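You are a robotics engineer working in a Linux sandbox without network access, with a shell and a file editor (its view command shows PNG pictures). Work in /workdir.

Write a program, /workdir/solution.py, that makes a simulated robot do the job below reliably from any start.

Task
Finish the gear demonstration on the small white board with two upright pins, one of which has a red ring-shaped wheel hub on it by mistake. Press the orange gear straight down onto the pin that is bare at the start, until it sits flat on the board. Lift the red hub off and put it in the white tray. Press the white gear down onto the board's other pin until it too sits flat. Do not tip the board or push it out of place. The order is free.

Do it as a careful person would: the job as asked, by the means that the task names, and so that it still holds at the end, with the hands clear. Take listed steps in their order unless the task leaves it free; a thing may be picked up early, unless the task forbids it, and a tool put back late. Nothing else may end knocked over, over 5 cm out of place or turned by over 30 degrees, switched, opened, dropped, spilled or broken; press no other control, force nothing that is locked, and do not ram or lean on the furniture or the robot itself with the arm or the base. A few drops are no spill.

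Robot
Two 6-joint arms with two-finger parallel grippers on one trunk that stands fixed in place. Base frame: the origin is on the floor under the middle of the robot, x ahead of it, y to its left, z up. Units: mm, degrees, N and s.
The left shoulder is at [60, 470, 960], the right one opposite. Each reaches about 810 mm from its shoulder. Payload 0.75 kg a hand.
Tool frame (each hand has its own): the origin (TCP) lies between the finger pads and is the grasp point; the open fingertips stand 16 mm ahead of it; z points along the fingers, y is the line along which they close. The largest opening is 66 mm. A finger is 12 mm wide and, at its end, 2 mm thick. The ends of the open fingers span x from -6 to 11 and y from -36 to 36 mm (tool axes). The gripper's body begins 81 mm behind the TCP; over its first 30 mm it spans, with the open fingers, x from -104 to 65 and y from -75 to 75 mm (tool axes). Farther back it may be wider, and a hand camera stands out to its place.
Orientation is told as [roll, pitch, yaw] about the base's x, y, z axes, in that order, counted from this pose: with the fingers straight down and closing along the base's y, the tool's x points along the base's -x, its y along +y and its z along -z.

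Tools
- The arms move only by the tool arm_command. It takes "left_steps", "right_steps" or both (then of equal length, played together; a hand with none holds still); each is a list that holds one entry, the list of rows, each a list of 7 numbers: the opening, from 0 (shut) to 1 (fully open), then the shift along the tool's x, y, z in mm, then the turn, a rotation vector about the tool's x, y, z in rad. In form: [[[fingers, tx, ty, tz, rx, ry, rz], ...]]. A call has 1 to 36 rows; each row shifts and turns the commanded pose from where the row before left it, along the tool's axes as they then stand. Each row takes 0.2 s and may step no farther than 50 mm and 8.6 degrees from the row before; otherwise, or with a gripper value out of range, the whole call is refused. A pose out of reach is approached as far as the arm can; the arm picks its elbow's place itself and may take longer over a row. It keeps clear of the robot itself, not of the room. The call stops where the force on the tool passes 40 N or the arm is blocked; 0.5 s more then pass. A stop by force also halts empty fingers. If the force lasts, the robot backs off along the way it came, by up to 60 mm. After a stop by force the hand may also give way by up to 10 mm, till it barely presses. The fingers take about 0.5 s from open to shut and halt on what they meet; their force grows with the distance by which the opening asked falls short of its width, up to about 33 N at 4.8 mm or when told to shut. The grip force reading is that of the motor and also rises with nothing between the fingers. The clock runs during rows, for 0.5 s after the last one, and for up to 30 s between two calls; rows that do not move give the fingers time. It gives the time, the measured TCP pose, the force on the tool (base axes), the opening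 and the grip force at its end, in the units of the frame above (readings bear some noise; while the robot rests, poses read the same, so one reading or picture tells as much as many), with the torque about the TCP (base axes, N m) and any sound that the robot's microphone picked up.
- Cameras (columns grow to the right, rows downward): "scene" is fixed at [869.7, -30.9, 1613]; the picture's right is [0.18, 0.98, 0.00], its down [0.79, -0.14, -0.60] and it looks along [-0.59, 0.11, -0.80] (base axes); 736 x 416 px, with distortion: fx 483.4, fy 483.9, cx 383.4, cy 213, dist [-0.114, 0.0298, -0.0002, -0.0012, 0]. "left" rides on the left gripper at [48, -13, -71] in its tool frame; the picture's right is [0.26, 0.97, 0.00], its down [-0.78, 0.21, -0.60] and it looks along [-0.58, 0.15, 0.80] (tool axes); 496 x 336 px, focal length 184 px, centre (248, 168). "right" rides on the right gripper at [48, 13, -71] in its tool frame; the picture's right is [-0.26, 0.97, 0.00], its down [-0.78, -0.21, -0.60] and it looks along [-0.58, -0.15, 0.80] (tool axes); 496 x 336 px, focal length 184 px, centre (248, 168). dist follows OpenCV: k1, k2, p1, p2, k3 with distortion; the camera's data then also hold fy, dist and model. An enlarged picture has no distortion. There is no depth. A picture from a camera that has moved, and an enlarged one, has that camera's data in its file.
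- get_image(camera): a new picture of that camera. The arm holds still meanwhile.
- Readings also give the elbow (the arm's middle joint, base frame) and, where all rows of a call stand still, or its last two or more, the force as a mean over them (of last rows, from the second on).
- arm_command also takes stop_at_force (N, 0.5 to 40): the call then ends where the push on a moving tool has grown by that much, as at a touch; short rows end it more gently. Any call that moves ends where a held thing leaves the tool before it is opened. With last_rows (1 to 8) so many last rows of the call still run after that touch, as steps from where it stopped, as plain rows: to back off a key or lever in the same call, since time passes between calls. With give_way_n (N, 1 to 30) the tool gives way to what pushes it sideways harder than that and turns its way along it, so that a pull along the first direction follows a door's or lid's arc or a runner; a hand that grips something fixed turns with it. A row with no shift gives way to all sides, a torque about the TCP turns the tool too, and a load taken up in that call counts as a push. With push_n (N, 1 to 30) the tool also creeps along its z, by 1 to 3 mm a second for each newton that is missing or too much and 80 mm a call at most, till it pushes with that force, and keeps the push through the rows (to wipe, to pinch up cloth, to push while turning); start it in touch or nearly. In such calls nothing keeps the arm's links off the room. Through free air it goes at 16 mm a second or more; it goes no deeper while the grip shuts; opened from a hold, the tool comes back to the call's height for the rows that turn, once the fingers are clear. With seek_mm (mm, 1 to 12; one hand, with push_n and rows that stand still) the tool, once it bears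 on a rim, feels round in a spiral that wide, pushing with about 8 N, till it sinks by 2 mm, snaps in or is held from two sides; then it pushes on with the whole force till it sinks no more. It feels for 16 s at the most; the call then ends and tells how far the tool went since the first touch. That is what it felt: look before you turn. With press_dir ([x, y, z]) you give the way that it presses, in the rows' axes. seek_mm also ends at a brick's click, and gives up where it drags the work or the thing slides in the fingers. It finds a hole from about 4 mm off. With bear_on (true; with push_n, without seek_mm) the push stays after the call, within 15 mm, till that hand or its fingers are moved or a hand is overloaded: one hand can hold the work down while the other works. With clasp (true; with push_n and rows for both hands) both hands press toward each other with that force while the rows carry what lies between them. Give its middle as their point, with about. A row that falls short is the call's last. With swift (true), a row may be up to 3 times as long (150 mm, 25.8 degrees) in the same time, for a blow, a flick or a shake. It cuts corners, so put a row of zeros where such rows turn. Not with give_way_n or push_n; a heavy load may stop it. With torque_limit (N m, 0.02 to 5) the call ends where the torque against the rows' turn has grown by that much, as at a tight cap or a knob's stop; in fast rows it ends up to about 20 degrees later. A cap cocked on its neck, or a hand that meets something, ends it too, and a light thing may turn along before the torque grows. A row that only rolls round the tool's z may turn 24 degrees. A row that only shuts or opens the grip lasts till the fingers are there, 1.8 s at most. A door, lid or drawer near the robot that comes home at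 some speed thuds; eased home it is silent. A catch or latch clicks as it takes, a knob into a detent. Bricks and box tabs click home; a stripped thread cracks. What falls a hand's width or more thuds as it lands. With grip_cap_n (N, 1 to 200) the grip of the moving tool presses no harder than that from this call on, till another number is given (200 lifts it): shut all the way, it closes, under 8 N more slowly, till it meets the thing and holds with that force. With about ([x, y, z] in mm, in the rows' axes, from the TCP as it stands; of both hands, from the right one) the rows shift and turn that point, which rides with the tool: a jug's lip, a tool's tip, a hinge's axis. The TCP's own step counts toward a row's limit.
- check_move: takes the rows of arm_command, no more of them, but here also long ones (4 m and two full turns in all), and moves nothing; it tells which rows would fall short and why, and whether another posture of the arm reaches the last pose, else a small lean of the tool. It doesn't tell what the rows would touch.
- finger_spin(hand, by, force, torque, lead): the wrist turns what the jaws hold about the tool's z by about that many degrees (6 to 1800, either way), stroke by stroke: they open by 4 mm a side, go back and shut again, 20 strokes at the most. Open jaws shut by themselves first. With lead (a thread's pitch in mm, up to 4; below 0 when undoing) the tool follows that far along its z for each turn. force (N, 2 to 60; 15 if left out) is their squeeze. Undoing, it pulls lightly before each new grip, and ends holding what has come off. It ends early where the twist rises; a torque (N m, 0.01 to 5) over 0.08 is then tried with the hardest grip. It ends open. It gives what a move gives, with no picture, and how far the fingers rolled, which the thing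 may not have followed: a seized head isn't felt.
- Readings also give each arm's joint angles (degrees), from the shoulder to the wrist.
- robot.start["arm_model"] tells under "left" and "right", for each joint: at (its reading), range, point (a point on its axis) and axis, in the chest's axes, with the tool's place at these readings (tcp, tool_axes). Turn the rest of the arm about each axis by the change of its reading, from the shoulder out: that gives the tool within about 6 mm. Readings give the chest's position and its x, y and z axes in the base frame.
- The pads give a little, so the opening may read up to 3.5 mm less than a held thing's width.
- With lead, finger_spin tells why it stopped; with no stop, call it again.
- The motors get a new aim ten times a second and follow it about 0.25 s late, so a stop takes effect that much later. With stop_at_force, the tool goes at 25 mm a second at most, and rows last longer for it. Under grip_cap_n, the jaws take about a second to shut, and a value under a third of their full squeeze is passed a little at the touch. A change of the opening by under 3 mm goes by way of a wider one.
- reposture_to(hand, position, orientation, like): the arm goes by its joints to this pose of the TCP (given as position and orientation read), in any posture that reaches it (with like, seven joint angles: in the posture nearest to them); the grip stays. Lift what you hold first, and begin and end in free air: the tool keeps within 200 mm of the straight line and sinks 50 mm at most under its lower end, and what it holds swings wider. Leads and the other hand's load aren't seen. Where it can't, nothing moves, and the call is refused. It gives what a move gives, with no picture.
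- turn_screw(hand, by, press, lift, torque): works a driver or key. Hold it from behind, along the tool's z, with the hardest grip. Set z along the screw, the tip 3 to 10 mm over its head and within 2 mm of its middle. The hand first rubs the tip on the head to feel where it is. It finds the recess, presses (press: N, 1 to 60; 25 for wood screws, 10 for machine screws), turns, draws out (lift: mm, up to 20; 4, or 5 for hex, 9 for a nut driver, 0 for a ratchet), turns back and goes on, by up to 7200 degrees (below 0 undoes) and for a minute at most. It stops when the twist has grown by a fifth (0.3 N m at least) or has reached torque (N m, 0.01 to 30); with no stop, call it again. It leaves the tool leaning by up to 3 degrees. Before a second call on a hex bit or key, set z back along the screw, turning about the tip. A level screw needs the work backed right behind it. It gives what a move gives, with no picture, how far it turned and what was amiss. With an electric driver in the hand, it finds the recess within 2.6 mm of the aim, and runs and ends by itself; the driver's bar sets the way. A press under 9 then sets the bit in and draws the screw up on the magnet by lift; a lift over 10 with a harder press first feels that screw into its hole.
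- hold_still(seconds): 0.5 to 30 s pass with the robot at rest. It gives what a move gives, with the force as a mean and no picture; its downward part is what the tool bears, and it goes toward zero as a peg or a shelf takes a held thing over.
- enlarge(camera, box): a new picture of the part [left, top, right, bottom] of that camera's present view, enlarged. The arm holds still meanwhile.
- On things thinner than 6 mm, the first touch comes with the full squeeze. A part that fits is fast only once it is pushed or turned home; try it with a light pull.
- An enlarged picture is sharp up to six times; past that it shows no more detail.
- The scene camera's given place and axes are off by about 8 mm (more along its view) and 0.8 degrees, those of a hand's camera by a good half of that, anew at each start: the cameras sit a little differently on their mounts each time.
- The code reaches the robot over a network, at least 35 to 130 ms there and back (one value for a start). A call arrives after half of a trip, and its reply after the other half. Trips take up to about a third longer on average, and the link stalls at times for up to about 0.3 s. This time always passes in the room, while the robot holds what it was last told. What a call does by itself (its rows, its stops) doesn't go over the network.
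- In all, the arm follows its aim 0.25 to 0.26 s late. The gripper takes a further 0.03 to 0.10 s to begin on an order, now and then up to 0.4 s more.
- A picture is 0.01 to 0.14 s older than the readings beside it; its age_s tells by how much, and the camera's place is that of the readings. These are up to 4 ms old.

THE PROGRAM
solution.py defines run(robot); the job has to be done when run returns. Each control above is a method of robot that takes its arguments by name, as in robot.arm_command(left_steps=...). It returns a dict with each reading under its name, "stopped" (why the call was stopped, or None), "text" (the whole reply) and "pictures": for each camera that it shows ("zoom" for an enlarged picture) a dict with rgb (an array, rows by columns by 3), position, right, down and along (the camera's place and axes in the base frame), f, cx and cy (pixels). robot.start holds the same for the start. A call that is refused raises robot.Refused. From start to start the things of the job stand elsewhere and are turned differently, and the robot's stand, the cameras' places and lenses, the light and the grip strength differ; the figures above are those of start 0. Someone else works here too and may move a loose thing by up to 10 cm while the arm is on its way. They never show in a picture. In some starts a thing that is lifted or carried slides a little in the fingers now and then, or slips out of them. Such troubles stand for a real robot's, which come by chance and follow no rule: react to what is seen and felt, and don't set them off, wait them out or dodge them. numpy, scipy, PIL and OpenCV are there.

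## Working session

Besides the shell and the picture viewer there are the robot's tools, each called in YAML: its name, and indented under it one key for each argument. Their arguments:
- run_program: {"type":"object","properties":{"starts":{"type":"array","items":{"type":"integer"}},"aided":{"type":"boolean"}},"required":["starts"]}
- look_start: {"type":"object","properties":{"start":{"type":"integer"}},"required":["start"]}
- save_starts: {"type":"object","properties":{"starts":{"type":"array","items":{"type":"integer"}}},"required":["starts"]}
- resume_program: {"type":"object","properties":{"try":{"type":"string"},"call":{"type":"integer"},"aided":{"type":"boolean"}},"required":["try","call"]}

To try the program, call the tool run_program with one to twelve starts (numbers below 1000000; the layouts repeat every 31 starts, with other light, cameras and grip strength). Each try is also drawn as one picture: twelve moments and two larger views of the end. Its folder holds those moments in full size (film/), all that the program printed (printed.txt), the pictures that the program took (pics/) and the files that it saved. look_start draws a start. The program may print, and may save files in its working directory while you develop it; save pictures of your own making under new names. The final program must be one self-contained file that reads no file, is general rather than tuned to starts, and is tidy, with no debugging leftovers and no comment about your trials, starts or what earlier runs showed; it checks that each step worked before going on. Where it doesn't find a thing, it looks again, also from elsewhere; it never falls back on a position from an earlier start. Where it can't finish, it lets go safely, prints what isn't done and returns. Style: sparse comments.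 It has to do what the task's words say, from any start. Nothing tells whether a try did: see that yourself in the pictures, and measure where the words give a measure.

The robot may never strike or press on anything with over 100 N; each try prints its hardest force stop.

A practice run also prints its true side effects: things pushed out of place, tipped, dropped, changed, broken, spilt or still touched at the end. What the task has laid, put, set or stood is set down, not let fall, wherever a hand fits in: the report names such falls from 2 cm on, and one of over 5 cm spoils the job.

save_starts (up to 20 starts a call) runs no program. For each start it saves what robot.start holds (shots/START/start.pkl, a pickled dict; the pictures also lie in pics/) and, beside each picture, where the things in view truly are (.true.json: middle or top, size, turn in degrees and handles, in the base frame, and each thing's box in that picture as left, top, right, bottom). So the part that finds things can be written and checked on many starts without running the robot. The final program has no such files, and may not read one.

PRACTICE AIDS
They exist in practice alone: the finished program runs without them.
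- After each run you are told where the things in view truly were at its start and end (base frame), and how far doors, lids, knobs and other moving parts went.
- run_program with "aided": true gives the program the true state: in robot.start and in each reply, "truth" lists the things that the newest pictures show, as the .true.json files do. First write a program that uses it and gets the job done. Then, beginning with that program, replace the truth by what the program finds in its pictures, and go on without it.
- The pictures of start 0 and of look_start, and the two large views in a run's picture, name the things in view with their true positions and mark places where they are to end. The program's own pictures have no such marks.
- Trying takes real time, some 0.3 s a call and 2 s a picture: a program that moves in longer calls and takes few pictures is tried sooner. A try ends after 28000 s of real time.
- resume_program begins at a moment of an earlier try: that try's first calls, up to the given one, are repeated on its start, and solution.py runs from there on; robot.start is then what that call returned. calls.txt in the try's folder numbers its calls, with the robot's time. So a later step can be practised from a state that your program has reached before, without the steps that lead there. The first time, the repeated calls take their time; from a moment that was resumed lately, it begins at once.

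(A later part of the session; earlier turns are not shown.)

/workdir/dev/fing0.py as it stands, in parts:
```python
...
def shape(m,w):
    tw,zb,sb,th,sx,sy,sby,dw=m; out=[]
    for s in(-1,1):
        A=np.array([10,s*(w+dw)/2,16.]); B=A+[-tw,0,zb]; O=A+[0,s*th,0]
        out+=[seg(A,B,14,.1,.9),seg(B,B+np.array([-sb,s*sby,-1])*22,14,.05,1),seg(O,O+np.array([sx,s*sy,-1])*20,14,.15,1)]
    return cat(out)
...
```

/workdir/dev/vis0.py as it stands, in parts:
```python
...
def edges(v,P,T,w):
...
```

run_program:
  starts: [0]

```text
start 0: the program ran to its end; ended at 38 s after 38 calls; force stops 0; side effects: none; picture: runs/006_start0/film.png
truly, at the start (base frame, mm): bored gear middle [468.0, 84.0, 904.0], turned -20.0 degrees; first gear pin top [533.0, 170.0, 908.0], turned -90.0 degrees; wheel hub middle [591.0, 166.0, 913.0], turned 0.0 degrees; white sorting tray top [553.0, -70.0, 903.0], turned 0.0 degrees; bored gear middle [425.0, 253.0, 904.0], turned 84.0 degrees; second gear pin top [591.0, 170.0, 908.0], turned -90.0 degrees; gear board middle [563.0, 170.0, 913.0], turned 0.0 degrees; sorting tray middle [553.0, -70.0, 911.0], turned 0.0 degrees; second island drawer middle [486.0, 351.0, 784.0], slid to 0.0 (shut 0.0, open 312.0); third island drawer middle [486.0, -233.0, 784.0], slid to 0.0 (shut 0.0, open 312.0)
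truly, at the end (base frame, mm): bored gear middle [468.0, 84.0, 904.0], turned -20.0 degrees; first gear pin top [533.0, 170.0, 908.0], turned -90.0 degrees; wheel hub middle [591.0, 166.0, 913.0], turned 0.0 degrees; white sorting tray top [553.0, -70.0, 903.0], turned 0.0 degrees; bored gear middle [481.0, 265.0, 904.0], turned 82.0 degrees; second gear pin top [591.0, 170.0, 908.0], turned -90.0 degrees; gear board middle [563.0, 170.0, 913.0], turned 0.0 degrees; glue stick middle [640.0, 450.0, 948.0], turned 0.0 degrees; second island drawer middle [486.0, 351.0, 784.0], slid to 0.0 (shut 0.0, open 312.0); hex driver middle [740.0, 470.0, 910.0], turned 80.0 degrees; sorting tray middle [553.0, -70.0, 911.0], turned 0.0 degrees; second pull-out board middle [528.0, 351.0, 681.0], slid to 0.0 (shut 0.0, open 300.0); printed cube middle [733.0, 120.0, 914.0], turned 25.0 degrees; third island drawer middle [486.0, -233.0, 784.0], slid to 0.0 (shut 0.0, open 312.0); test dowel middle [840.0, 450.0, 985.0], turned 0.0 degrees
truly, parts that move: second island drawer slides from 0 (shut) to 312 (open) mm: 0 at the start, 0 to 0 on the way, 0 at the end; third island drawer slides from 0 (shut) to 312 (open) mm: 0 at the start, 0 to 0 on the way, 0 at the end; second pull-out board slides from 0 (shut) to 300 (open) mm: 0 at the start, 0 to 0 on the way, 0 at the end
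 [0.3, -0.3, -7.1] 
down30 12.0 [-1.3  0.1  2.9] lag [ 0.21  0.42  0.02 -0.68 -0.34  0.54] F [4.0, -1.5, 4.9] 
up30 12.8 [ -2.    0.6 -12.4] lag [ 0.25 -0.89 -0.97 -0.65  0.36  0.51] F [0.8, -1.3, -8.6] 
repost 13.8 [-0.1  1.3 -1. ] lag [ 0.16 -0.23  0.21 -0.   -0.48  0.29] F [2.1, 0.4, 4.8] 
up 14.8 [ -1.    1.4 -19.7] lag [ 0.07 -1.87 -0.95  0.16  0.32  0.13] F [0.3, 1.0, -6.6] 
down30 15.5 [-1.   1.  -4.7] lag [ 0.01 -0.54 -0.02  0.18 -0.44  0.05] F [5.2, -0.8, 4.1] 
up 16.3 [ -2.    1.7 -19. ] lag [ 0.12 -1.59 -1.18  0.02  0.38  0.24] F [0.2, -1.0, -6.8] 
down60 17.3 [-1.9  0.9  0.5] lag [ 0.01  0.2  -0.06  0.06 -0.54  0.11] F [2.2, 0.3, 5.6] 
up 18.3 [ -1.3   1.3 -19.1] lag [ 0.08 -1.74 -1.01  0.07  0.36  0.08] F [-0.1, -1.3, -6.5] 
down30 19.1 [-0.9  0.9 -3.5] lag [ 0.04 -0.4  -0.01  0.09 -0.4   0.03] F [4.2, -3.0, 4.1] 
up 19.8 [ -1.6   1.3 -19.2] lag [ 0.06 -1.69 -1.09  0.08  0.39  0.07] F [0.1, -1.5, -7.4] 
repost 20.6 [ -1.8   1.4 -18.6] lag [ 0.07 -1.69 -0.97  0.08  0.15  0.07] F [0.4, -0.2, -8.6] 
down30 21.4 [-1.2  1.2 -4.1] lag [ 0.09 -0.41 -0.08  0.03 -0.4   0.21] F [4.9, -2.0, 4.5] 
up30 22.2 [ -1.8   1.4 -19.4] lag [ 0.07 -1.66 -1.17  0.08  0.44  0.07] F [0.8, -0.6, -7.7] 
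down60 23.2 [-0.9  0.2 -0.6] lag [-0.03 -0.08  0.08  0.03 -0.4   0.19] F [1.8, -0.3, 5.9] 
up60 24.1 [ -1.3   1.  -19.6] lag [ 0.03 -1.78 -1.06  0.09  0.44  0.03] F [0.4, -0.4, -8.2] 
down115 25.5 [ 3.9 -1.6 12.7] lag [ 0.04  1.14  0.79 -0.25 -0.43  0.08] F [-0.7, 0.6, 17.7] 
up115 26.9 [ -1.1   1.1 -19.4] lag [ 0.06 -1.8  -1.    0.07  0.4  -0.21] F [0.5, 0.2, -6.9] 
down30 27.7 [-0.7  0.6 -4. ] lag [ 0.03 -0.53  0.08  0.05 -0.46 -0.15] F [6.0, -0.9, 5.0] 
up30 28.6 [ -1.6   1.1 -19.2] lag [ 0.   -1.71 -1.08  0.17  0.39 -0.23] F [0.8, 0.2, -7.3] 
down60 29.6 [-1.3  0.2 -0.6] lag [-0.03 -0.01 -0.01 -0.01 -0.38  0.02] F [1.7, -1.0, 6.0] 
up60 30.6 [ -1.7   1.2 -19.4] lag [ 0.03 -1.69 -1.14  0.12  0.43 -0.09] F [1.1, -0.1, -7.6] 
close 32.8 [ -1.3   0.8 -17.3] lag [-0.01 -1.7  -0.72  0.14  0.02 -0.13] F [1.4, -0.6, -7.3] 
open 34.9 [ -1.5   0.8 -16. ] lag [ 0.03 -1.5  -0.75  0.01  0.06 -0.02] F [4.9, -1.3, -1.0] 
down30 35.7 [-1.4  0.6 -3.4] lag [ 0.01 -0.27 -0.17  0.02 -0.26 -0.05] F [4.0, -1.2, 4.6] 
up30 36.5 [ -1.5   0.8 -17.8] lag [ 0.03 -1.46 -1.2   0.01  0.66 -0.02] F [0.2, 0.6, -7.0] 
down60 37.5 [-0.4 -0.1 -0.6] lag [-0.03 -0.08  0.03 -0.01 -0.15  0.03] F [1.6, -1.4, 5.4] 
up60 38.5 [ -1.7   0.9 -19.8] lag [ 0.04 -1.61 -1.36  0.01  0.77 -0.02] F [0.3, -1.5, -7.8]
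```

```bash
cd /workdir; head -20 runs/006_start0/printed.txt | cut -c1-200
```

```text
out 2.2 [-1.3 -1.1  4.5] lag [-0.    0.53  0.13 -0.48 -0.26  0.28] F [1.4, -1.5, 6.4] 
down30 3.0 [-0.2 -0.8  5.9] lag [ 0.15  0.53  0.37 -0.69 -0.41  0.58] F [2.1, -1.2, 5.7] 
up30 3.8 [ -1.1   0.  -10.4] lag [ 0.21 -0.79 -0.8  -0.63  0.48  0.46] F [-1.7, 0.0, -6.5] 
down60 4.8 [-0.9 -0.6  6. ] lag [ 0.15  0.75  0.12 -0.75 -0.38  0.67] F [1.1, -0.9, 5.0] 
up60 5.8 [ -2.    0.3 -13.5] lag [ 0.21 -0.95 -1.11 -0.63  0.56  0.46] F [-0.2, -0.4, -8.3] 
down30 6.5 [ 0.1 -0.5  3.8] lag [ 0.19  0.3   0.31 -0.67 -0.31  0.52] F [2.3, -2.0, 5.2] 
up30 7.3 [ -1.   -0.1 -11.7] lag [ 0.2  -0.97 -0.78 -0.63  0.44  0.45] F [-0.4, -0.8, -6.7] 
down80 8.5 [ 0.4 -0.9  6.1] lag [ 0.15  0.59  0.37 -0.74 -0.46  0.61] F [1.5, 0.1, 6.2] 
up80 9.7 [ -1.6   0.3 -12.3] lag [ 0.23 -0.98 -0.84 -0.64  0.32  0.48] F [0.5, 0.0, -7.0] 
down15 10.5 [ 0.  -0.1 -1.7] lag [ 0.25 -0.35  0.22 -0.67 -0.37  0.54] F [8.3, -3.3, 4.5] 
up15 11.2 [ -1.5   0.4 -11.2] lag [ 0.25 -0.89 -0.76 -0.65  0.24  0.5 ] F [0.3, -0.3, -7.1] 
down30 12.0 [-1.3  0.1  2.9] lag [ 0.21  0.42  0.02 -0.68 -0.34  0.54] F [4.0, -1.5, 4.9] 
up30 12.8 [ -2.    0.6 -12.4] lag [ 0.25 -0.89 -0.97 -0.65  0.36  0.51] F [0.8, -1.3, -8.6] 
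repost 13.8 [-0.1  1.3 -1. ] lag [ 0.16 -0.23  0.21 -0.   -0.48  0.29] F [2.1, 0.4, 4.8] 
up 14.8 [ -1.    1.4 -19.7] lag [ 0.07 -1.87 -0.95  0.16  0.32  0.13] F [0.3, 1.0, -6.6] 
down30 15.5 [-1.   1.  -4.7] lag [ 0.01 -0.54 -0.02  0.18 -0.44  0.05] F [5.2, -0.8, 4.1] 
up 16.3 [ -2.    1.7 -19. ] lag [ 0.12 -1.59 -1.18  0.02  0.38  0.24] F [0.2, -1.0, -6.8] 
down60 17.3 [-1.9  0.9  0.5] lag [ 0.01  0.2  -0.06  0.06 -0.54  0.11] F [2.2, 0.3, 5.6] 
up 18.3 [ -1.3   1.3 -19.1] lag [ 0.08 -1.74 -1.01  0.07  0.36  0.08] F [-0.1, -1.3, -6.5] 
down30 19.1 [-0.9  0.9 -3.5] lag [ 0.04 -0.4  -0.01  0.09 -0.4   0.03] F [4.2, -3.0, 4.1] 
```

```bash
cd /workdir; mkdir -p src; cat > src/a_vision.py <<'E'
"""Finish the gear demonstration: red hub into the tray, both gears onto their pins.

The arm's readings are some millimetres and degrees off, so every grasp and fit is
steered by the hand camera, by fitting the known outlines of the parts to its pictures.
Lengths are in mm, angles in degrees unless they go through numpy.
"""
import cv2
import numpy as np
from scipy.spatial.transform import Rotation

UP = np.array([0.0, 0.0, 1.0])
TABLE_Z = 900.0

TEETH = 16
GEAR_ROOT, GEAR_TIP, GEAR_HEIGHT = 25.0, 31.4, 9.0
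BOSS_RADIUS, BOSS_HEIGHT, BORE_RADIUS = 9.1, 13.0, 4.5
HUB_RADIUS, HUB_HOLE, HUB_HEIGHT = 26.0, 12.0, 11.0
BOARD_HALF, BOARD_HEIGHT = (70.0, 40.0), 8.0
PIN_X, PIN_RADIUS, PIN_TOP = (-30.0, 28.0), 3.5, 26.0
TRAY_HALF, TRAY_HEIGHT, TRAY_WALL, TRAY_FLOOR = (85.0, 60.0), 22.0, 3.0, 3.0
TIP_CORNER = np.array([8.5, 0.0, 16.0])


class Failure(Exception):
    """A step could not be done."""


# ---------------------------------------------------------------- geometry

def turn(axis, degrees):
    return Rotation.from_euler(axis, degrees, degrees=True).as_matrix()


def from_rotvec(vector):
    return Rotation.from_rotvec(vector).as_matrix()


def to_rotvec(matrix):
    return Rotation.from_matrix(matrix).as_rotvec()


def wrap(angle, period=360.0):
    return (angle + period / 2) % period - period / 2


def heading(vector):
    return float(np.degrees(np.arctan2(vector[1], vector[0])))


def gap(a, b):
    """Horizontal distance."""
    return float(np.hypot(a[0] - b[0], a[1] - b[1]))


class Pose:
    def __init__(self, t=(0, 0, 0), R=np.eye(3)):
        self.t = np.array(t, float)
        self.R = np.array(R, float)

    @classmethod
    def flat(cls, x, y, z=TABLE_Z, yaw=0.0):
        return cls((x, y, z), turn("z", yaw))

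    def __matmul__(self, other):
        if isinstance(other, Pose):
            return Pose(self.R @ other.t + self.t, self.R @ other.R)
        return np.asarray(other, float) @ self.R.T + self.t

    def inverse(self):
        return Pose(-self.R.T @ self.t, self.R.T)

    def shifted(self, shift):
        return Pose(self.t + shift, self.R)

    def spun(self, degrees):
        return Pose(self.t, self.R @ turn("z", degrees))

    @property
    def yaw(self):
        return heading(self.R[:, 0])

    @property
    def tilt(self):
        return float(np.degrees(np.arccos(np.clip(self.R[2, 2], -1, 1))))


# ---------------------------------------------------------------- outlines
# An outline is an array of rows (point, tangent) in the part's own frame, whose origin
# is the middle of its underside. It depends on the eye's place in that frame.

def line(a, b, count, margin=0.1):
    a, b = np.array(a, float), np.array(b, float)
    share = np.linspace(margin, 1 - margin, count)[:, None] if count > 1 else np.array([[0.5]])
    return np.hstack([a + (b - a) * share, np.tile((b - a) / np.linalg.norm(b - a), (count, 1))])


def arc(centre, radius, count, middle=0.0, span=360.0):
    angle = np.radians(middle + span * ((np.arange(count) + 0.5) / count - 0.5))
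    c, s, zero = np.cos(angle), np.sin(angle), np.zeros(count)
    return np.hstack([np.array(centre) + radius * np.c_[c, s, zero], np.c_[-s, c, zero]])


def corners(half, z):
    return np.array([[-1, -1, 0], [1, -1, 0], [1, 1, 0], [-1, 1, 0]]) * [*half, 0] + z * UP


def tooth_rim():
    root, tip = np.array([GEAR_ROOT, 3.94, GEAR_HEIGHT]), np.array([GEAR_TIP, 1.72, GEAR_HEIGHT])
    mirror = np.array([1, -1, 1])
    tooth = np.vstack([line(root * mirror, tip * mirror, 4, 0.25), line(tip * mirror, tip, 2, 0.38),
                       line(tip, root, 4, 0.25),
                       line(root, turn("z", 360 / TEETH) @ (root * mirror), 1)])
    return np.vstack([(tooth.reshape(-1, 3) @ turn("z", k * 360 / TEETH).T).reshape(-1, 6)
                      for k in range(TEETH)])


TOOTH_RIM = tooth_rim()


def gear_outline(eye):
    return np.vstack([TOOTH_RIM, arc(BOSS_HEIGHT * UP, BORE_RADIUS, 20),
                      arc(BOSS_HEIGHT * UP, BOSS_RADIUS, 14, heading(eye), 170)])


def hub_outline(eye):
    return np.vstack([arc(HUB_HEIGHT * UP, HUB_RADIUS, 72), arc(HUB_HEIGHT * UP, HUB_HOLE, 28),
                      arc(0 * UP, HUB_RADIUS, 20, heading(eye), 100)])


def pin_outline(eye, lowest=BOARD_HEIGHT):
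    side = turn("z", heading(eye)) @ [0, PIN_RADIUS, 0]
    return np.vstack([arc(PIN_TOP * UP, PIN_RADIUS, 16)]
                     + [line(s * side + lowest * UP, s * side + PIN_TOP * UP, 10) for s in (-1, 1)])


def board_outline(eye):
    top = corners(BOARD_HALF, BOARD_HEIGHT)
    return np.vstack([line(top[k], top[(k + 1) % 4], (70, 40)[k % 2], 0.03) for k in range(4)])


def tray_outline(eye):
    rim = corners(TRAY_HALF, TRAY_HEIGHT)
    return np.vstack([line(rim[k], rim[(k + 1) % 4], 40, 0.04) for k in range(4)])


def finger_outline(width):
    parts = []
    for s in (-1, 1):
        near = TIP_CORNER + [0, s * (width - 0.5) / 2, 0]
        far, outer = near - [9.9, 0, 0], near + [0, s * 1.5, 0]
        parts += [line(near, far, 14), line(far, far + 20 * np.array([-0.37, s * 0.1, -1]), 14),
                  line(outer, outer + 18 * np.array([0.19, s * 0.48, -1]), 14, 0.15)]
    return np.vstack(parts)


# ---------------------------------------------------------------- pictures

def ramp(value, low, high):
    return np.clip((value - low) / (high - low), 0, 1)


def picture_pose(picture):
    axes = np.column_stack([picture["right"], picture["down"], picture["along"]])
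    return Pose(picture["position"], Rotation.from_matrix(axes).as_matrix())


class View:
    """A picture with its camera."""

    def __init__(self, picture, camera=None):
        self.rgb = np.asarray(picture["rgb"]).astype(np.float32)
        self.camera = camera or picture_pose(picture)
        self.focal = np.array([picture["f"], picture.get("fy", picture["f"])], float)
        self.centre = np.array([picture["cx"], picture["cy"]], float) - 0.5
        self.dist = picture.get("dist")
        self.size = np.array(self.rgb.shape[1::-1])
        smooth = cv2.GaussianBlur(self.rgb, (0, 0), 0.8)
        top = smooth.max(2)
        dark = (top < 0.42 * np.percentile(top, 85)) & (top - smooth.min(2) < 28)
        dark = cv2.morphologyEx(dark.astype(np.uint8), cv2.MORPH_OPEN, np.ones((3, 3), np.uint8))
        _, labels, stats, _ = cv2.connectedComponentsWithStats(dark)
        robot = (dark > 0) & (stats[labels, cv2.CC_STAT_AREA] > 2500)
        free = cv2.copyMakeBorder((~robot[1:-1, 1:-1]).astype(np.uint8), 1, 1, 1, 1, cv2.BORDER_CONSTANT)
        self.room = cv2.distanceTransform(free, cv2.DIST_L2, 3)

    def project(self, points):
        local = (points - self.camera.t) @ self.camera.R
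        xy = local[..., :2] / np.maximum(local[..., 2:], 1e-3)
        xy = np.clip(xy, -50, 50)
        if self.dist is not None:
            k1, k2, p1, p2, k3 = self.dist
            x, y = xy[..., 0], xy[..., 1]
            r2 = np.minimum(x * x + y * y, 1.5)
            gain = 1 + r2 * (k1 + r2 * (k2 + r2 * k3))
            xy = np.stack([x * gain + 2 * p1 * x * y + p2 * (r2 + 2 * x * x),
                           y * gain + p1 * (r2 + 2 * y * y) + 2 * p2 * x * y], -1)
        return xy * self.focal + self.centre

    def scale(self, point):
        """Pixels per mm at a point."""
        return self.focal[0] / max((point - self.camera.t) @ self.camera.R[:, 2], 20.0)

    def sample(self, pixels, image=None, mode=cv2.INTER_LINEAR):
        grid = np.atleast_2d(pixels.astype(np.float32))
        grid = grid[None] if grid.ndim == 2 else grid
        values = cv2.remap(self.rgb if image is None else image, grid[..., 0], grid[..., 1], mode)
        return values[0] if pixels.ndim == 2 else values

    def outline(self, shape, pose, covers=(), margin=2.0):
        """Points, pixels and image normals of the part of an outline that can be seen."""
        rows = shape(pose.inverse() @ self.camera.t)
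        points = pose @ rows[:, :3]
        pixels = self.project(points)
        along = self.project(points + 0.1 * rows[:, 3:] @ pose.R.T) - pixels
        along /= np.linalg.norm(along, axis=1, keepdims=True) + 1e-9
        seen = self.sample(pixels, self.room) > margin
        for cover in covers:
            seen &= ~behind(self.camera.t, points, *cover)
        return points[seen], pixels[seen], along[seen, ::-1] * [1, -1]


def behind(eye, points, pose, radius, height):
    """Which points a disc-shaped part hides from the eye."""
    back = pose.inverse()
    eye, points = back @ eye, back @ points
    hidden = np.zeros(len(points), bool)
    for z in np.linspace(0, height, 4):
        share = (z - eye[2]) / (points[:, 2] - eye[2] - 1e-9)
        cross = eye[:2] + share[:, None] * (points[:, :2] - eye[:2])
        hidden |= (share > 0) & (share < 1.001) & (np.linalg.norm(cross, axis=1) < radius)
    return hidden


class Plan:
    """A view redrawn from above at one height, sorted into the colours of the parts."""
    STEP = 2.0

    def __init__(self, view, middle, half, z):
        self.view, self.z = view, z
        self.xs = np.arange(-half[0], half[0] + 1, self.STEP) + middle[0]
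        self.ys = np.arange(-half[1], half[1] + 1, self.STEP) + middle[1]
        x, y = np.meshgrid(self.xs, self.ys, indexing="ij")
        self.xy = np.dstack([x, y])
        pixels = view.project(np.dstack([x, y, np.full_like(x, z)]))
        self.seen = (view.sample(pixels, view.room) > 1.5).astype(np.float32)
        r, g, b = np.moveaxis(view.sample(pixels) + 4, 2, 0)
        warmth, hue = np.log(r / b), (g - b) / np.maximum(r - b, 1)
        wooden = (self.seen > 0) & (warmth > 0.16) & (warmth < 0.75) & (r > 90)
        if wooden.sum() < 50:
            wooden = np.ones_like(wooden)
        wooden &= r >= np.percentile(r[wooden], 35)
        warmth -= np.median(warmth[wooden])
        light = g / np.median(g[wooden])
        strong = ramp(warmth, 0.35, 0.7) * ramp(r / np.median(r[wooden]), 0.25, 0.4) * self.seen
        self.colour = {
            "white": ramp(-warmth, 0.08, 0.2) * ramp(light, 0.45, 0.7) * self.seen,
            "orange": strong * ramp(hue, 0.22, 0.34) * ramp(-hue, -0.8, -0.7),
            "red": strong * ramp(-hue, -0.28, -0.18),
            "wood": ramp(-abs(warmth), -0.2, -0.12) * ramp(-abs(light - 1), -0.3, -0.2) * self.seen}

    def mean(self, image, mask, least):
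        """Mean of an image under a sliding mask; 0.5 where too little of it is seen."""
        mask = (mask / mask.sum()).astype(np.float32)
        total, seen = (cv2.filter2D(a.astype(np.float32), -1, mask, borderType=cv2.BORDER_CONSTANT)
                       for a in (image, self.seen))
        return (total + 0.5 * np.maximum(least - seen, 0)) / np.maximum(seen, least)

    def stencil(self, reach, yaw=0.0):
        steps = np.arange(-int(reach / self.STEP), int(reach / self.STEP) + 1) * self.STEP
        x, y = np.meshgrid(steps, steps, indexing="ij")
        c, s = np.cos(np.radians(yaw)), np.sin(np.radians(yaw))
        return c * x + s * y, c * y - s * x

    def round_score(self, name):
        radius = np.hypot(*self.stencil(44))
        image = self.colour["red" if name == "hub" else name]
        body, ring = ((15, 24), (31, 38)) if name == "hub" else ((7, 26), (36, 43))
        inside, outside = (self.mean(image, (radius >= a) & (radius <= b), 0.6) for a, b in (body, ring))
        return inside - (1.0 if name == "white" else 1.5) * outside

    def box_score(self, name, yaw):
        half = BOARD_HALF if name == "board" else TRAY_HALF
        x, y = self.stencil(np.hypot(*half) + 22, yaw)
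        edge = np.maximum(abs(x) - half[0], abs(y) - half[1])
        white = self.colour["white"]
        slack = 4 if name == "board" else 8
        filled = np.maximum(white, self.colour["red"] + self.colour["orange"]).clip(0, 1)
        return (0.5 * self.mean(filled, edge < 0, 0.5) + 0.5 * self.mean(white, (edge < 0) & (edge > -10), 0.5)
                - self.mean(white, (edge > slack) & (edge < slack + 10), 0.5))

    def candidates(self, name, yaws=None, count=3):
        """The likeliest places of a part, best first, as (score, x, y, yaw)."""
        if name in ("board", "tray"):
            yaws = np.arange(-90, 90, 6.0) if yaws is None else np.asarray(yaws)
            scores = np.array([self.box_score(name, yaw) for yaw in yaws])
            score, yaw = scores.max(0), yaws[scores.argmax(0)]
        else:
            score = self.round_score(name)
            yaw = np.zeros_like(score)
        found = []
        for _ in range(count):
            at = np.unravel_index(score.argmax(), score.shape)
            distance = np.linalg.norm(self.xy - self.xy[at], axis=2)
            peak = (distance < 12) & (score > score[at] - 0.03)
            found.append((float(score[at]), *self.xy[peak].mean(0), float(yaw[at])))
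            score = np.where(distance < 40, -1, score)
        return found


# ---------------------------------------------------------------- fitting

class Fit:
    def __init__(self, pose, quality=0.0, count=0, spread=None):
        self.pose, self.quality, self.count, self.spread = pose, quality, count, spread


def find_edges(view, pixels, normals, reach):
    """Offset along each normal of the likeliest edge, and its strength."""
    steps = np.arange(-reach - 1, reach + 1.01, 0.5)
    rays = pixels[:, None] + steps[None, :, None] * normals[:, None]
    sideways = (normals[:, ::-1] * [1, -1])[:, None]
    profile = sum(view.sample(rays + k * sideways, mode=cv2.INTER_CUBIC) for k in (-1, 0, 1)) / 3
    slope = np.linalg.norm(profile[:, 2:] - profile[:, :-2], axis=2)
    slope *= view.sample(rays[:, 1:-1], view.room) > 2
    left, mid, right, steps = slope[:, :-2], slope[:, 1:-1], slope[:, 2:], steps[2:-2]
    peaks = mid * (mid >= left) * (mid >= right) * (left > 0) * (right > 0)
    best = (np.sqrt(peaks) * np.exp(-0.7 * (steps / reach) ** 2)).argmax(1)
    at = np.arange(len(pixels)), best
    fine = 0.25 * (right[at] - left[at]) / np.maximum(2 * mid[at] - left[at] - right[at], 1e-6)
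    return steps[best] + np.clip(fine, -0.5, 0.5), peaks[at]


def refine(views, shape, pose, slack, reaches=(1.5, 1.0, 0.6, 0.4, 0.4), covers=(), prior=None):
    """Fit an outline to the edges near it. slack: how far (x, y, z, tilt, yaw) may be from the prior."""
    prior = prior or pose
    stiffness = np.diag(1 / np.r_[slack[:3], np.radians([slack[3], slack[3], slack[4]])] ** 2)
    fit = Fit(pose)
    for reach in reaches:
        rows, misses, widths, strengths = [], [], [], []
        for view in views:
            width = max(1.5, reach * view.scale(pose.t))
            points, pixels, normals = view.outline(shape, pose, covers, 3.5)
            if not len(points):
                continue
            miss, strength = find_edges(view, pixels, normals, width)
            pull = np.stack([((view.project(points + 0.05 * axis) - pixels) * normals).sum(1) / 0.05
                             for axis in np.eye(3)], 1)
            rows.append(np.hstack([pull, np.cross(points - pose.t, pull)]))
            misses.append(miss)
            strengths.append(strength)
            widths.append(np.full(len(miss), width))
        if sum(map(len, misses)) < 8:
            return Fit(pose)
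        rows, misses, widths, strengths = map(np.concatenate, (rows, misses, widths, strengths))
        drift = np.r_[pose.t - prior.t, to_rotvec(pose.R @ prior.R.T)]
        step = np.zeros(6)
        for round_ in range(6):
            scale = widths * max(0.7 - 0.15 * round_, 0.25)
            weight = ramp(strengths, 2, 10) / (1 + ((misses - rows @ step) / scale) ** 2) ** 2
            normal = (rows.T * weight) @ rows + stiffness
            step = np.linalg.solve(normal, (rows.T * weight) @ misses - stiffness @ drift)
        pose = Pose(pose.t + step[:3], from_rotvec(step[3:]) @ pose.R)
        good = (strengths > 3) & (abs(misses - rows @ step) < np.maximum(0.6, 0.4 * widths))
        fit = Fit(pose, float(good.mean()), int(good.sum()), np.sqrt(np.diag(np.linalg.inv(normal))))
    return fit


def best_matches(view, shape, poses, radius, covers=(), count=3):
    """Slide each pose across the picture; the places where its outline lies best on edges."""
    scale = view.scale(poses[0].t)
    pace = max(1.0, 0.7 * scale)
    smooth = cv2.GaussianBlur(view.rgb, (0, 0), pace)
    gx, gy = (cv2.Sobel(smooth, cv2.CV_32F, dx, 1 - dx) * pace / 8 for dx in (1, 0))
    energy = (gx * gx + gy * gy).sum(2)
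    weight = (view.room > 2 * pace + 1) / ((energy + 1e-6) * (1 + 3.0 / np.sqrt(energy + 1e-6)))
    field = np.dstack([(gx * gx - gy * gy).sum(2) * weight, 2 * (gx * gy).sum(2) * weight]).astype(np.float32)
    steps = np.arange(-np.ceil(radius * scale / pace), np.ceil(radius * scale / pace) + 1) * pace
    shifts = np.stack(np.meshgrid(steps, steps), -1).reshape(-1, 2)
    found = []
    for pose in poses:
        _, pixels, normals = view.outline(shape, pose, covers, -1)
        pixels, normals = pixels[::2], normals[::2]
        if len(pixels) < 8:
            continue
        doubled = np.c_[normals[:, 0] ** 2 - normals[:, 1] ** 2, 2 * normals[:, 0] * normals[:, 1]]
        score = (view.sample(shifts[:, None] + pixels, field) * doubled).sum(2).mean(1)
        best = score.argmax()
        found.append((score[best], pose.shifted(view.camera.R[:, :2] @ shifts[best] / scale)))
    return [pose for _, pose in sorted(found, key=lambda item: -item[0])[:count]]
E
cat > dev/t_scene.py <<'E'
import sys,json,pickle,time,glob
exec(open('src/a_vision.py').read())
np.set_printoptions(precision=2,suppress=True,linewidth=200)
for s in sorted(int(p.split('/')[1]) for p in glob.glob('shots/*')):
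    t=json.load(open(f'shots/{s}/pics/000_scene.true.json'))['things']
    d=pickle.load(open(f'shots/{s}/start.pkl','rb'))
    g=sorted([x['centre'] for x in t if x['name']=='bored gear'],key=lambda c:c[1]); D={x['name']:x.get('centre') for x in t}
    T=dict(orange=g[0],white=g[1],hub=D['wheel hub'],board=D['gear board'],tray=D['sorting tray'])
    t0=time.time(); v=View(d['pictures']['scene']); P=Plan(v,(480,0),(270,560),910); o=f'{s:3d} '
    for k,c in T.items():
        C=P.candidates(k); e=gap(C[0][1:3],c)
        o+=f"{k} {C[0][0]:.2f}/{C[1][0]:.2f} e{e:3.0f}{'!!' if e>30 else '  '}"+(f' y{C[0][3]:3.0f} ' if k in('board','tray') else '')
    print(o,round(time.time()-t0,1))
E
python3 dev/t_scene.py
```

```text
  0 orange 1.00/0.48 e  5  white 1.00/0.62 e  4  hub 1.00/0.31 e  6  board 0.98/0.60 e  3   y  0 tray 1.00/0.52 e  3   y  0  6.5
  1 orange 1.00/0.34 e 10  white 1.00/0.57 e 15  hub 1.00/0.26 e 13  board 0.97/0.59 e 12   y  0 tray 1.00/0.53 e 11   y  0  6.4
  2 orange 1.00/0.44 e 15  white 1.00/0.62 e 23  hub 1.00/0.41 e 17  board 0.97/0.75 e 17   y  0 tray 1.00/0.55 e 15   y  0  6.6
  3 orange 0.99/0.32 e 31!!white 1.00/0.54 e 27  hub 1.00/0.25 e 23  board 0.97/0.60 e 28   y  0 tray 1.00/0.60 e 25   y  0  6.7Traceback (most recent call last):
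  File "/workdir/dev/t_scene.py", line 8, in <module>
    T=dict(orange=g[0],white=g[1],hub=D['wheel hub'],board=D['gear board'],tray=D['sorting tray'])
                                                                                ~^^^^^^^^^^^^^^^^
KeyError: 'sorting tray'
```

```bash
cd /workdir; sed -i "s/D={x\['name'\]:x.get('centre') for x in t}/D={x['name']:x.get('centre',x.get('top')) for x in t}/; s/D\['sorting tray'\]/D['white sorting tray']/" dev/t_scene.py; sed -i 's/STEP = 2.0/STEP = 3.0/; s/np.arange(-90, 90, 6.0)/np.arange(-90, 90, 10.0)/' src/a_vision.py; python3 dev/t_scene.py
```

```text
  0 orange 1.00/0.48 e  5  white 1.00/0.62 e  4  hub 1.00/0.32 e  7  board 0.98/0.59 e  3   y  0 tray 1.00/0.54 e  4   y  0  1.8
  1 orange 1.00/0.32 e 10  white 1.00/0.56 e 15  hub 1.00/0.25 e 13  board 0.97/0.58 e 13   y  0 tray 1.00/0.55 e 11   y  0  2.0
  2 orange 1.00/0.42 e 16  white 1.00/0.63 e 22  hub 0.99/0.39 e 16  board 0.89/0.72 e 17   y  0 tray 1.00/0.56 e 14   y  0  1.9
  3 orange 0.99/0.31 e 31!!white 1.00/0.55 e 27  hub 1.00/0.26 e 23  board 0.97/0.58 e 29   y  0 tray 1.00/0.61 e 24   y  0  1.9
  4 orange 1.00/0.47 e 13  white 0.93/0.87 e 17  hub 0.87/0.39 e  4  board 0.80/0.71 e 16   y  0 tray 0.76/0.55 e  9   y  0  2.0
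  5 orange 1.00/0.39 e  4  white 1.00/0.62 e  2  hub 0.99/0.40 e  3  board 0.88/0.62 e  4   y  0 tray 0.99/0.67 e  5   y  0  1.9
  6 orange 1.00/0.31 e  4  white 1.00/0.71 e  4  hub 0.99/0.22 e 11  board 0.94/0.76 e  2   y  0 tray 1.00/0.57 e 12   y  0  2.0
  7 orange 0.98/0.48 e 14  white 1.00/0.61 e 12  hub 1.00/0.50 e 14  board 0.91/0.69 e 14   y  0 tray 0.89/0.47 e 18   y  0  2.0
  8 orange 1.00/0.45 e 10  white 0.99/0.60 e 10  hub 1.00/0.41 e 16  board 0.96/0.63 e  9   y  0 tray 0.88/0.55 e 18   y  0  2.1
  9 orange 0.82/0.38 e  8  white 1.00/0.56 e 16  hub 0.99/0.42 e 18  board 0.96/0.57 e 14   y  0 tray 1.00/0.59 e 18   y  0  2.1
 10 orange 1.00/0.36 e 12  white 1.00/0.65 e  9  hub 1.00/0.33 e  7  board 0.92/0.69 e 10   y  0 tray 0.81/0.46 e 12   y  0  2.0
 11 orange 1.00/0.42 e  3  white 1.00/0.55 e  3  hub 1.00/0.43 e  5  board 0.93/0.67 e  2   y  0 tray 0.94/0.59 e  7   y  0  2.0
 12 orange 0.99/0.47 e 17  white 0.99/0.54 e 21  hub 0.97/0.37 e  9  board 0.93/0.75 e 16   y  0 tray 1.00/0.63 e  9   y  0  2.1
 13 orange 1.00/0.49 e  5  white 1.00/0.58 e  3  hub 1.00/0.35 e  5  board 0.98/0.63 e  5   y  0 tray 0.99/0.55 e 10   y  0  2.1
 14 orange 1.00/0.26 e 17  white 1.00/0.57 e 11  hub 0.99/0.23 e  9  board 0.97/0.60 e 13   y  0 tray 1.00/0.56 e 13   y  0  2.1
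 15 orange 1.00/0.29 e 10  white 1.00/0.63 e  8  hub 0.99/0.28 e  4  board 0.97/0.59 e  9   y  0 tray 1.00/0.71 e  4   y  0  2.0
 16 orange 0.97/0.45 e  7  white 1.00/0.53 e  8  hub 1.00/0.42 e 12  board 0.97/0.57 e  7   y  0 tray 1.00/0.62 e 11   y  0  2.0
 17 orange 0.63/0.45 e 16  white 1.00/0.52 e 26  hub 0.88/0.43 e 29  board 0.86/0.63 e 23   y  0 tray 0.94/0.54 e 27   y  0  2.1
 18 orange 1.00/0.48 e  7  white 0.91/0.53 e 14  hub 0.88/0.48 e 20  board 0.77/0.71 e  7   y  0 tray 0.76/0.50 e 17   y  0  2.1
 19 orange 1.00/0.33 e  7  white 0.97/0.55 e  7  hub 0.95/0.33 e  9  board 0.93/0.63 e  7   y  0 tray 1.00/0.58 e  6   y  0  2.0
 20 orange 1.00/0.27 e 20  white 1.00/0.61 e 11  hub 0.99/0.26 e 12  board 0.91/0.60 e 16   y  0 tray 1.00/0.71 e 15   y  0  2.1
 21 orange 0.83/0.41 e 18  white 0.99/0.59 e 16  hub 1.00/0.37 e 10  board 0.98/0.72 e 16   y  0 tray 0.97/0.63 e 13   y  0  2.1
 22 orange 0.87/0.50 e 34!!white 0.95/0.59 e 49!!hub 0.96/0.41 e 49!!board 0.91/0.61 e 40!! y  0 tray 0.75/0.54 e 43!! y  0  2.0
 23 orange 1.00/0.32 e  7  white 1.00/0.61 e  5  hub 1.00/0.33 e  9  board 0.96/0.67 e  5   y  0 tray 0.90/0.51 e 18   y  0  2.0
 24 orange 1.00/0.44 e 14  white 0.98/0.62 e 15  hub 1.00/0.42 e 23  board 0.96/0.64 e 15   y  0 tray 0.88/0.77 e 30!! y  0  2.1
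 25 orange 0.98/0.27 e 13  white 0.99/0.59 e 11  hub 0.99/0.25 e  4  board 0.97/0.58 e 10   y  0 tray 1.00/0.56 e  5   y  0  2.0
 26 orange 0.88/0.45 e 16  white 0.99/0.52 e 13  hub 0.93/0.43 e  4  board 0.87/0.61 e 14   y  0 tray 0.77/0.50 e 10   y  0  2.1
 27 orange 1.00/0.45 e 11  white 1.00/0.58 e 16  hub 0.99/0.43 e 16  board 0.97/0.59 e 12   y  0 tray 1.00/0.61 e 14   y  0  2.0
 28 orange 1.00/0.45 e 11  white 1.00/0.58 e 12  hub 1.00/0.31 e 15  board 0.95/0.58 e 12   y  0 tray 1.00/0.62 e 17   y  0  2.0
 29 orange 1.00/0.31 e 31!!white 1.00/0.59 e 28  hub 1.00/0.28 e 23  board 0.95/0.69 e 29   y  0 tray 0.77/0.53 e 23   y  0  2.0
 30 orange 0.48/0.34 e  1  white 1.00/0.58 e  9  hub 0.98/0.27 e 14  board 0.94/0.58 e  8   y  0 tray 0.99/0.57 e 16   y  0  2.0
```

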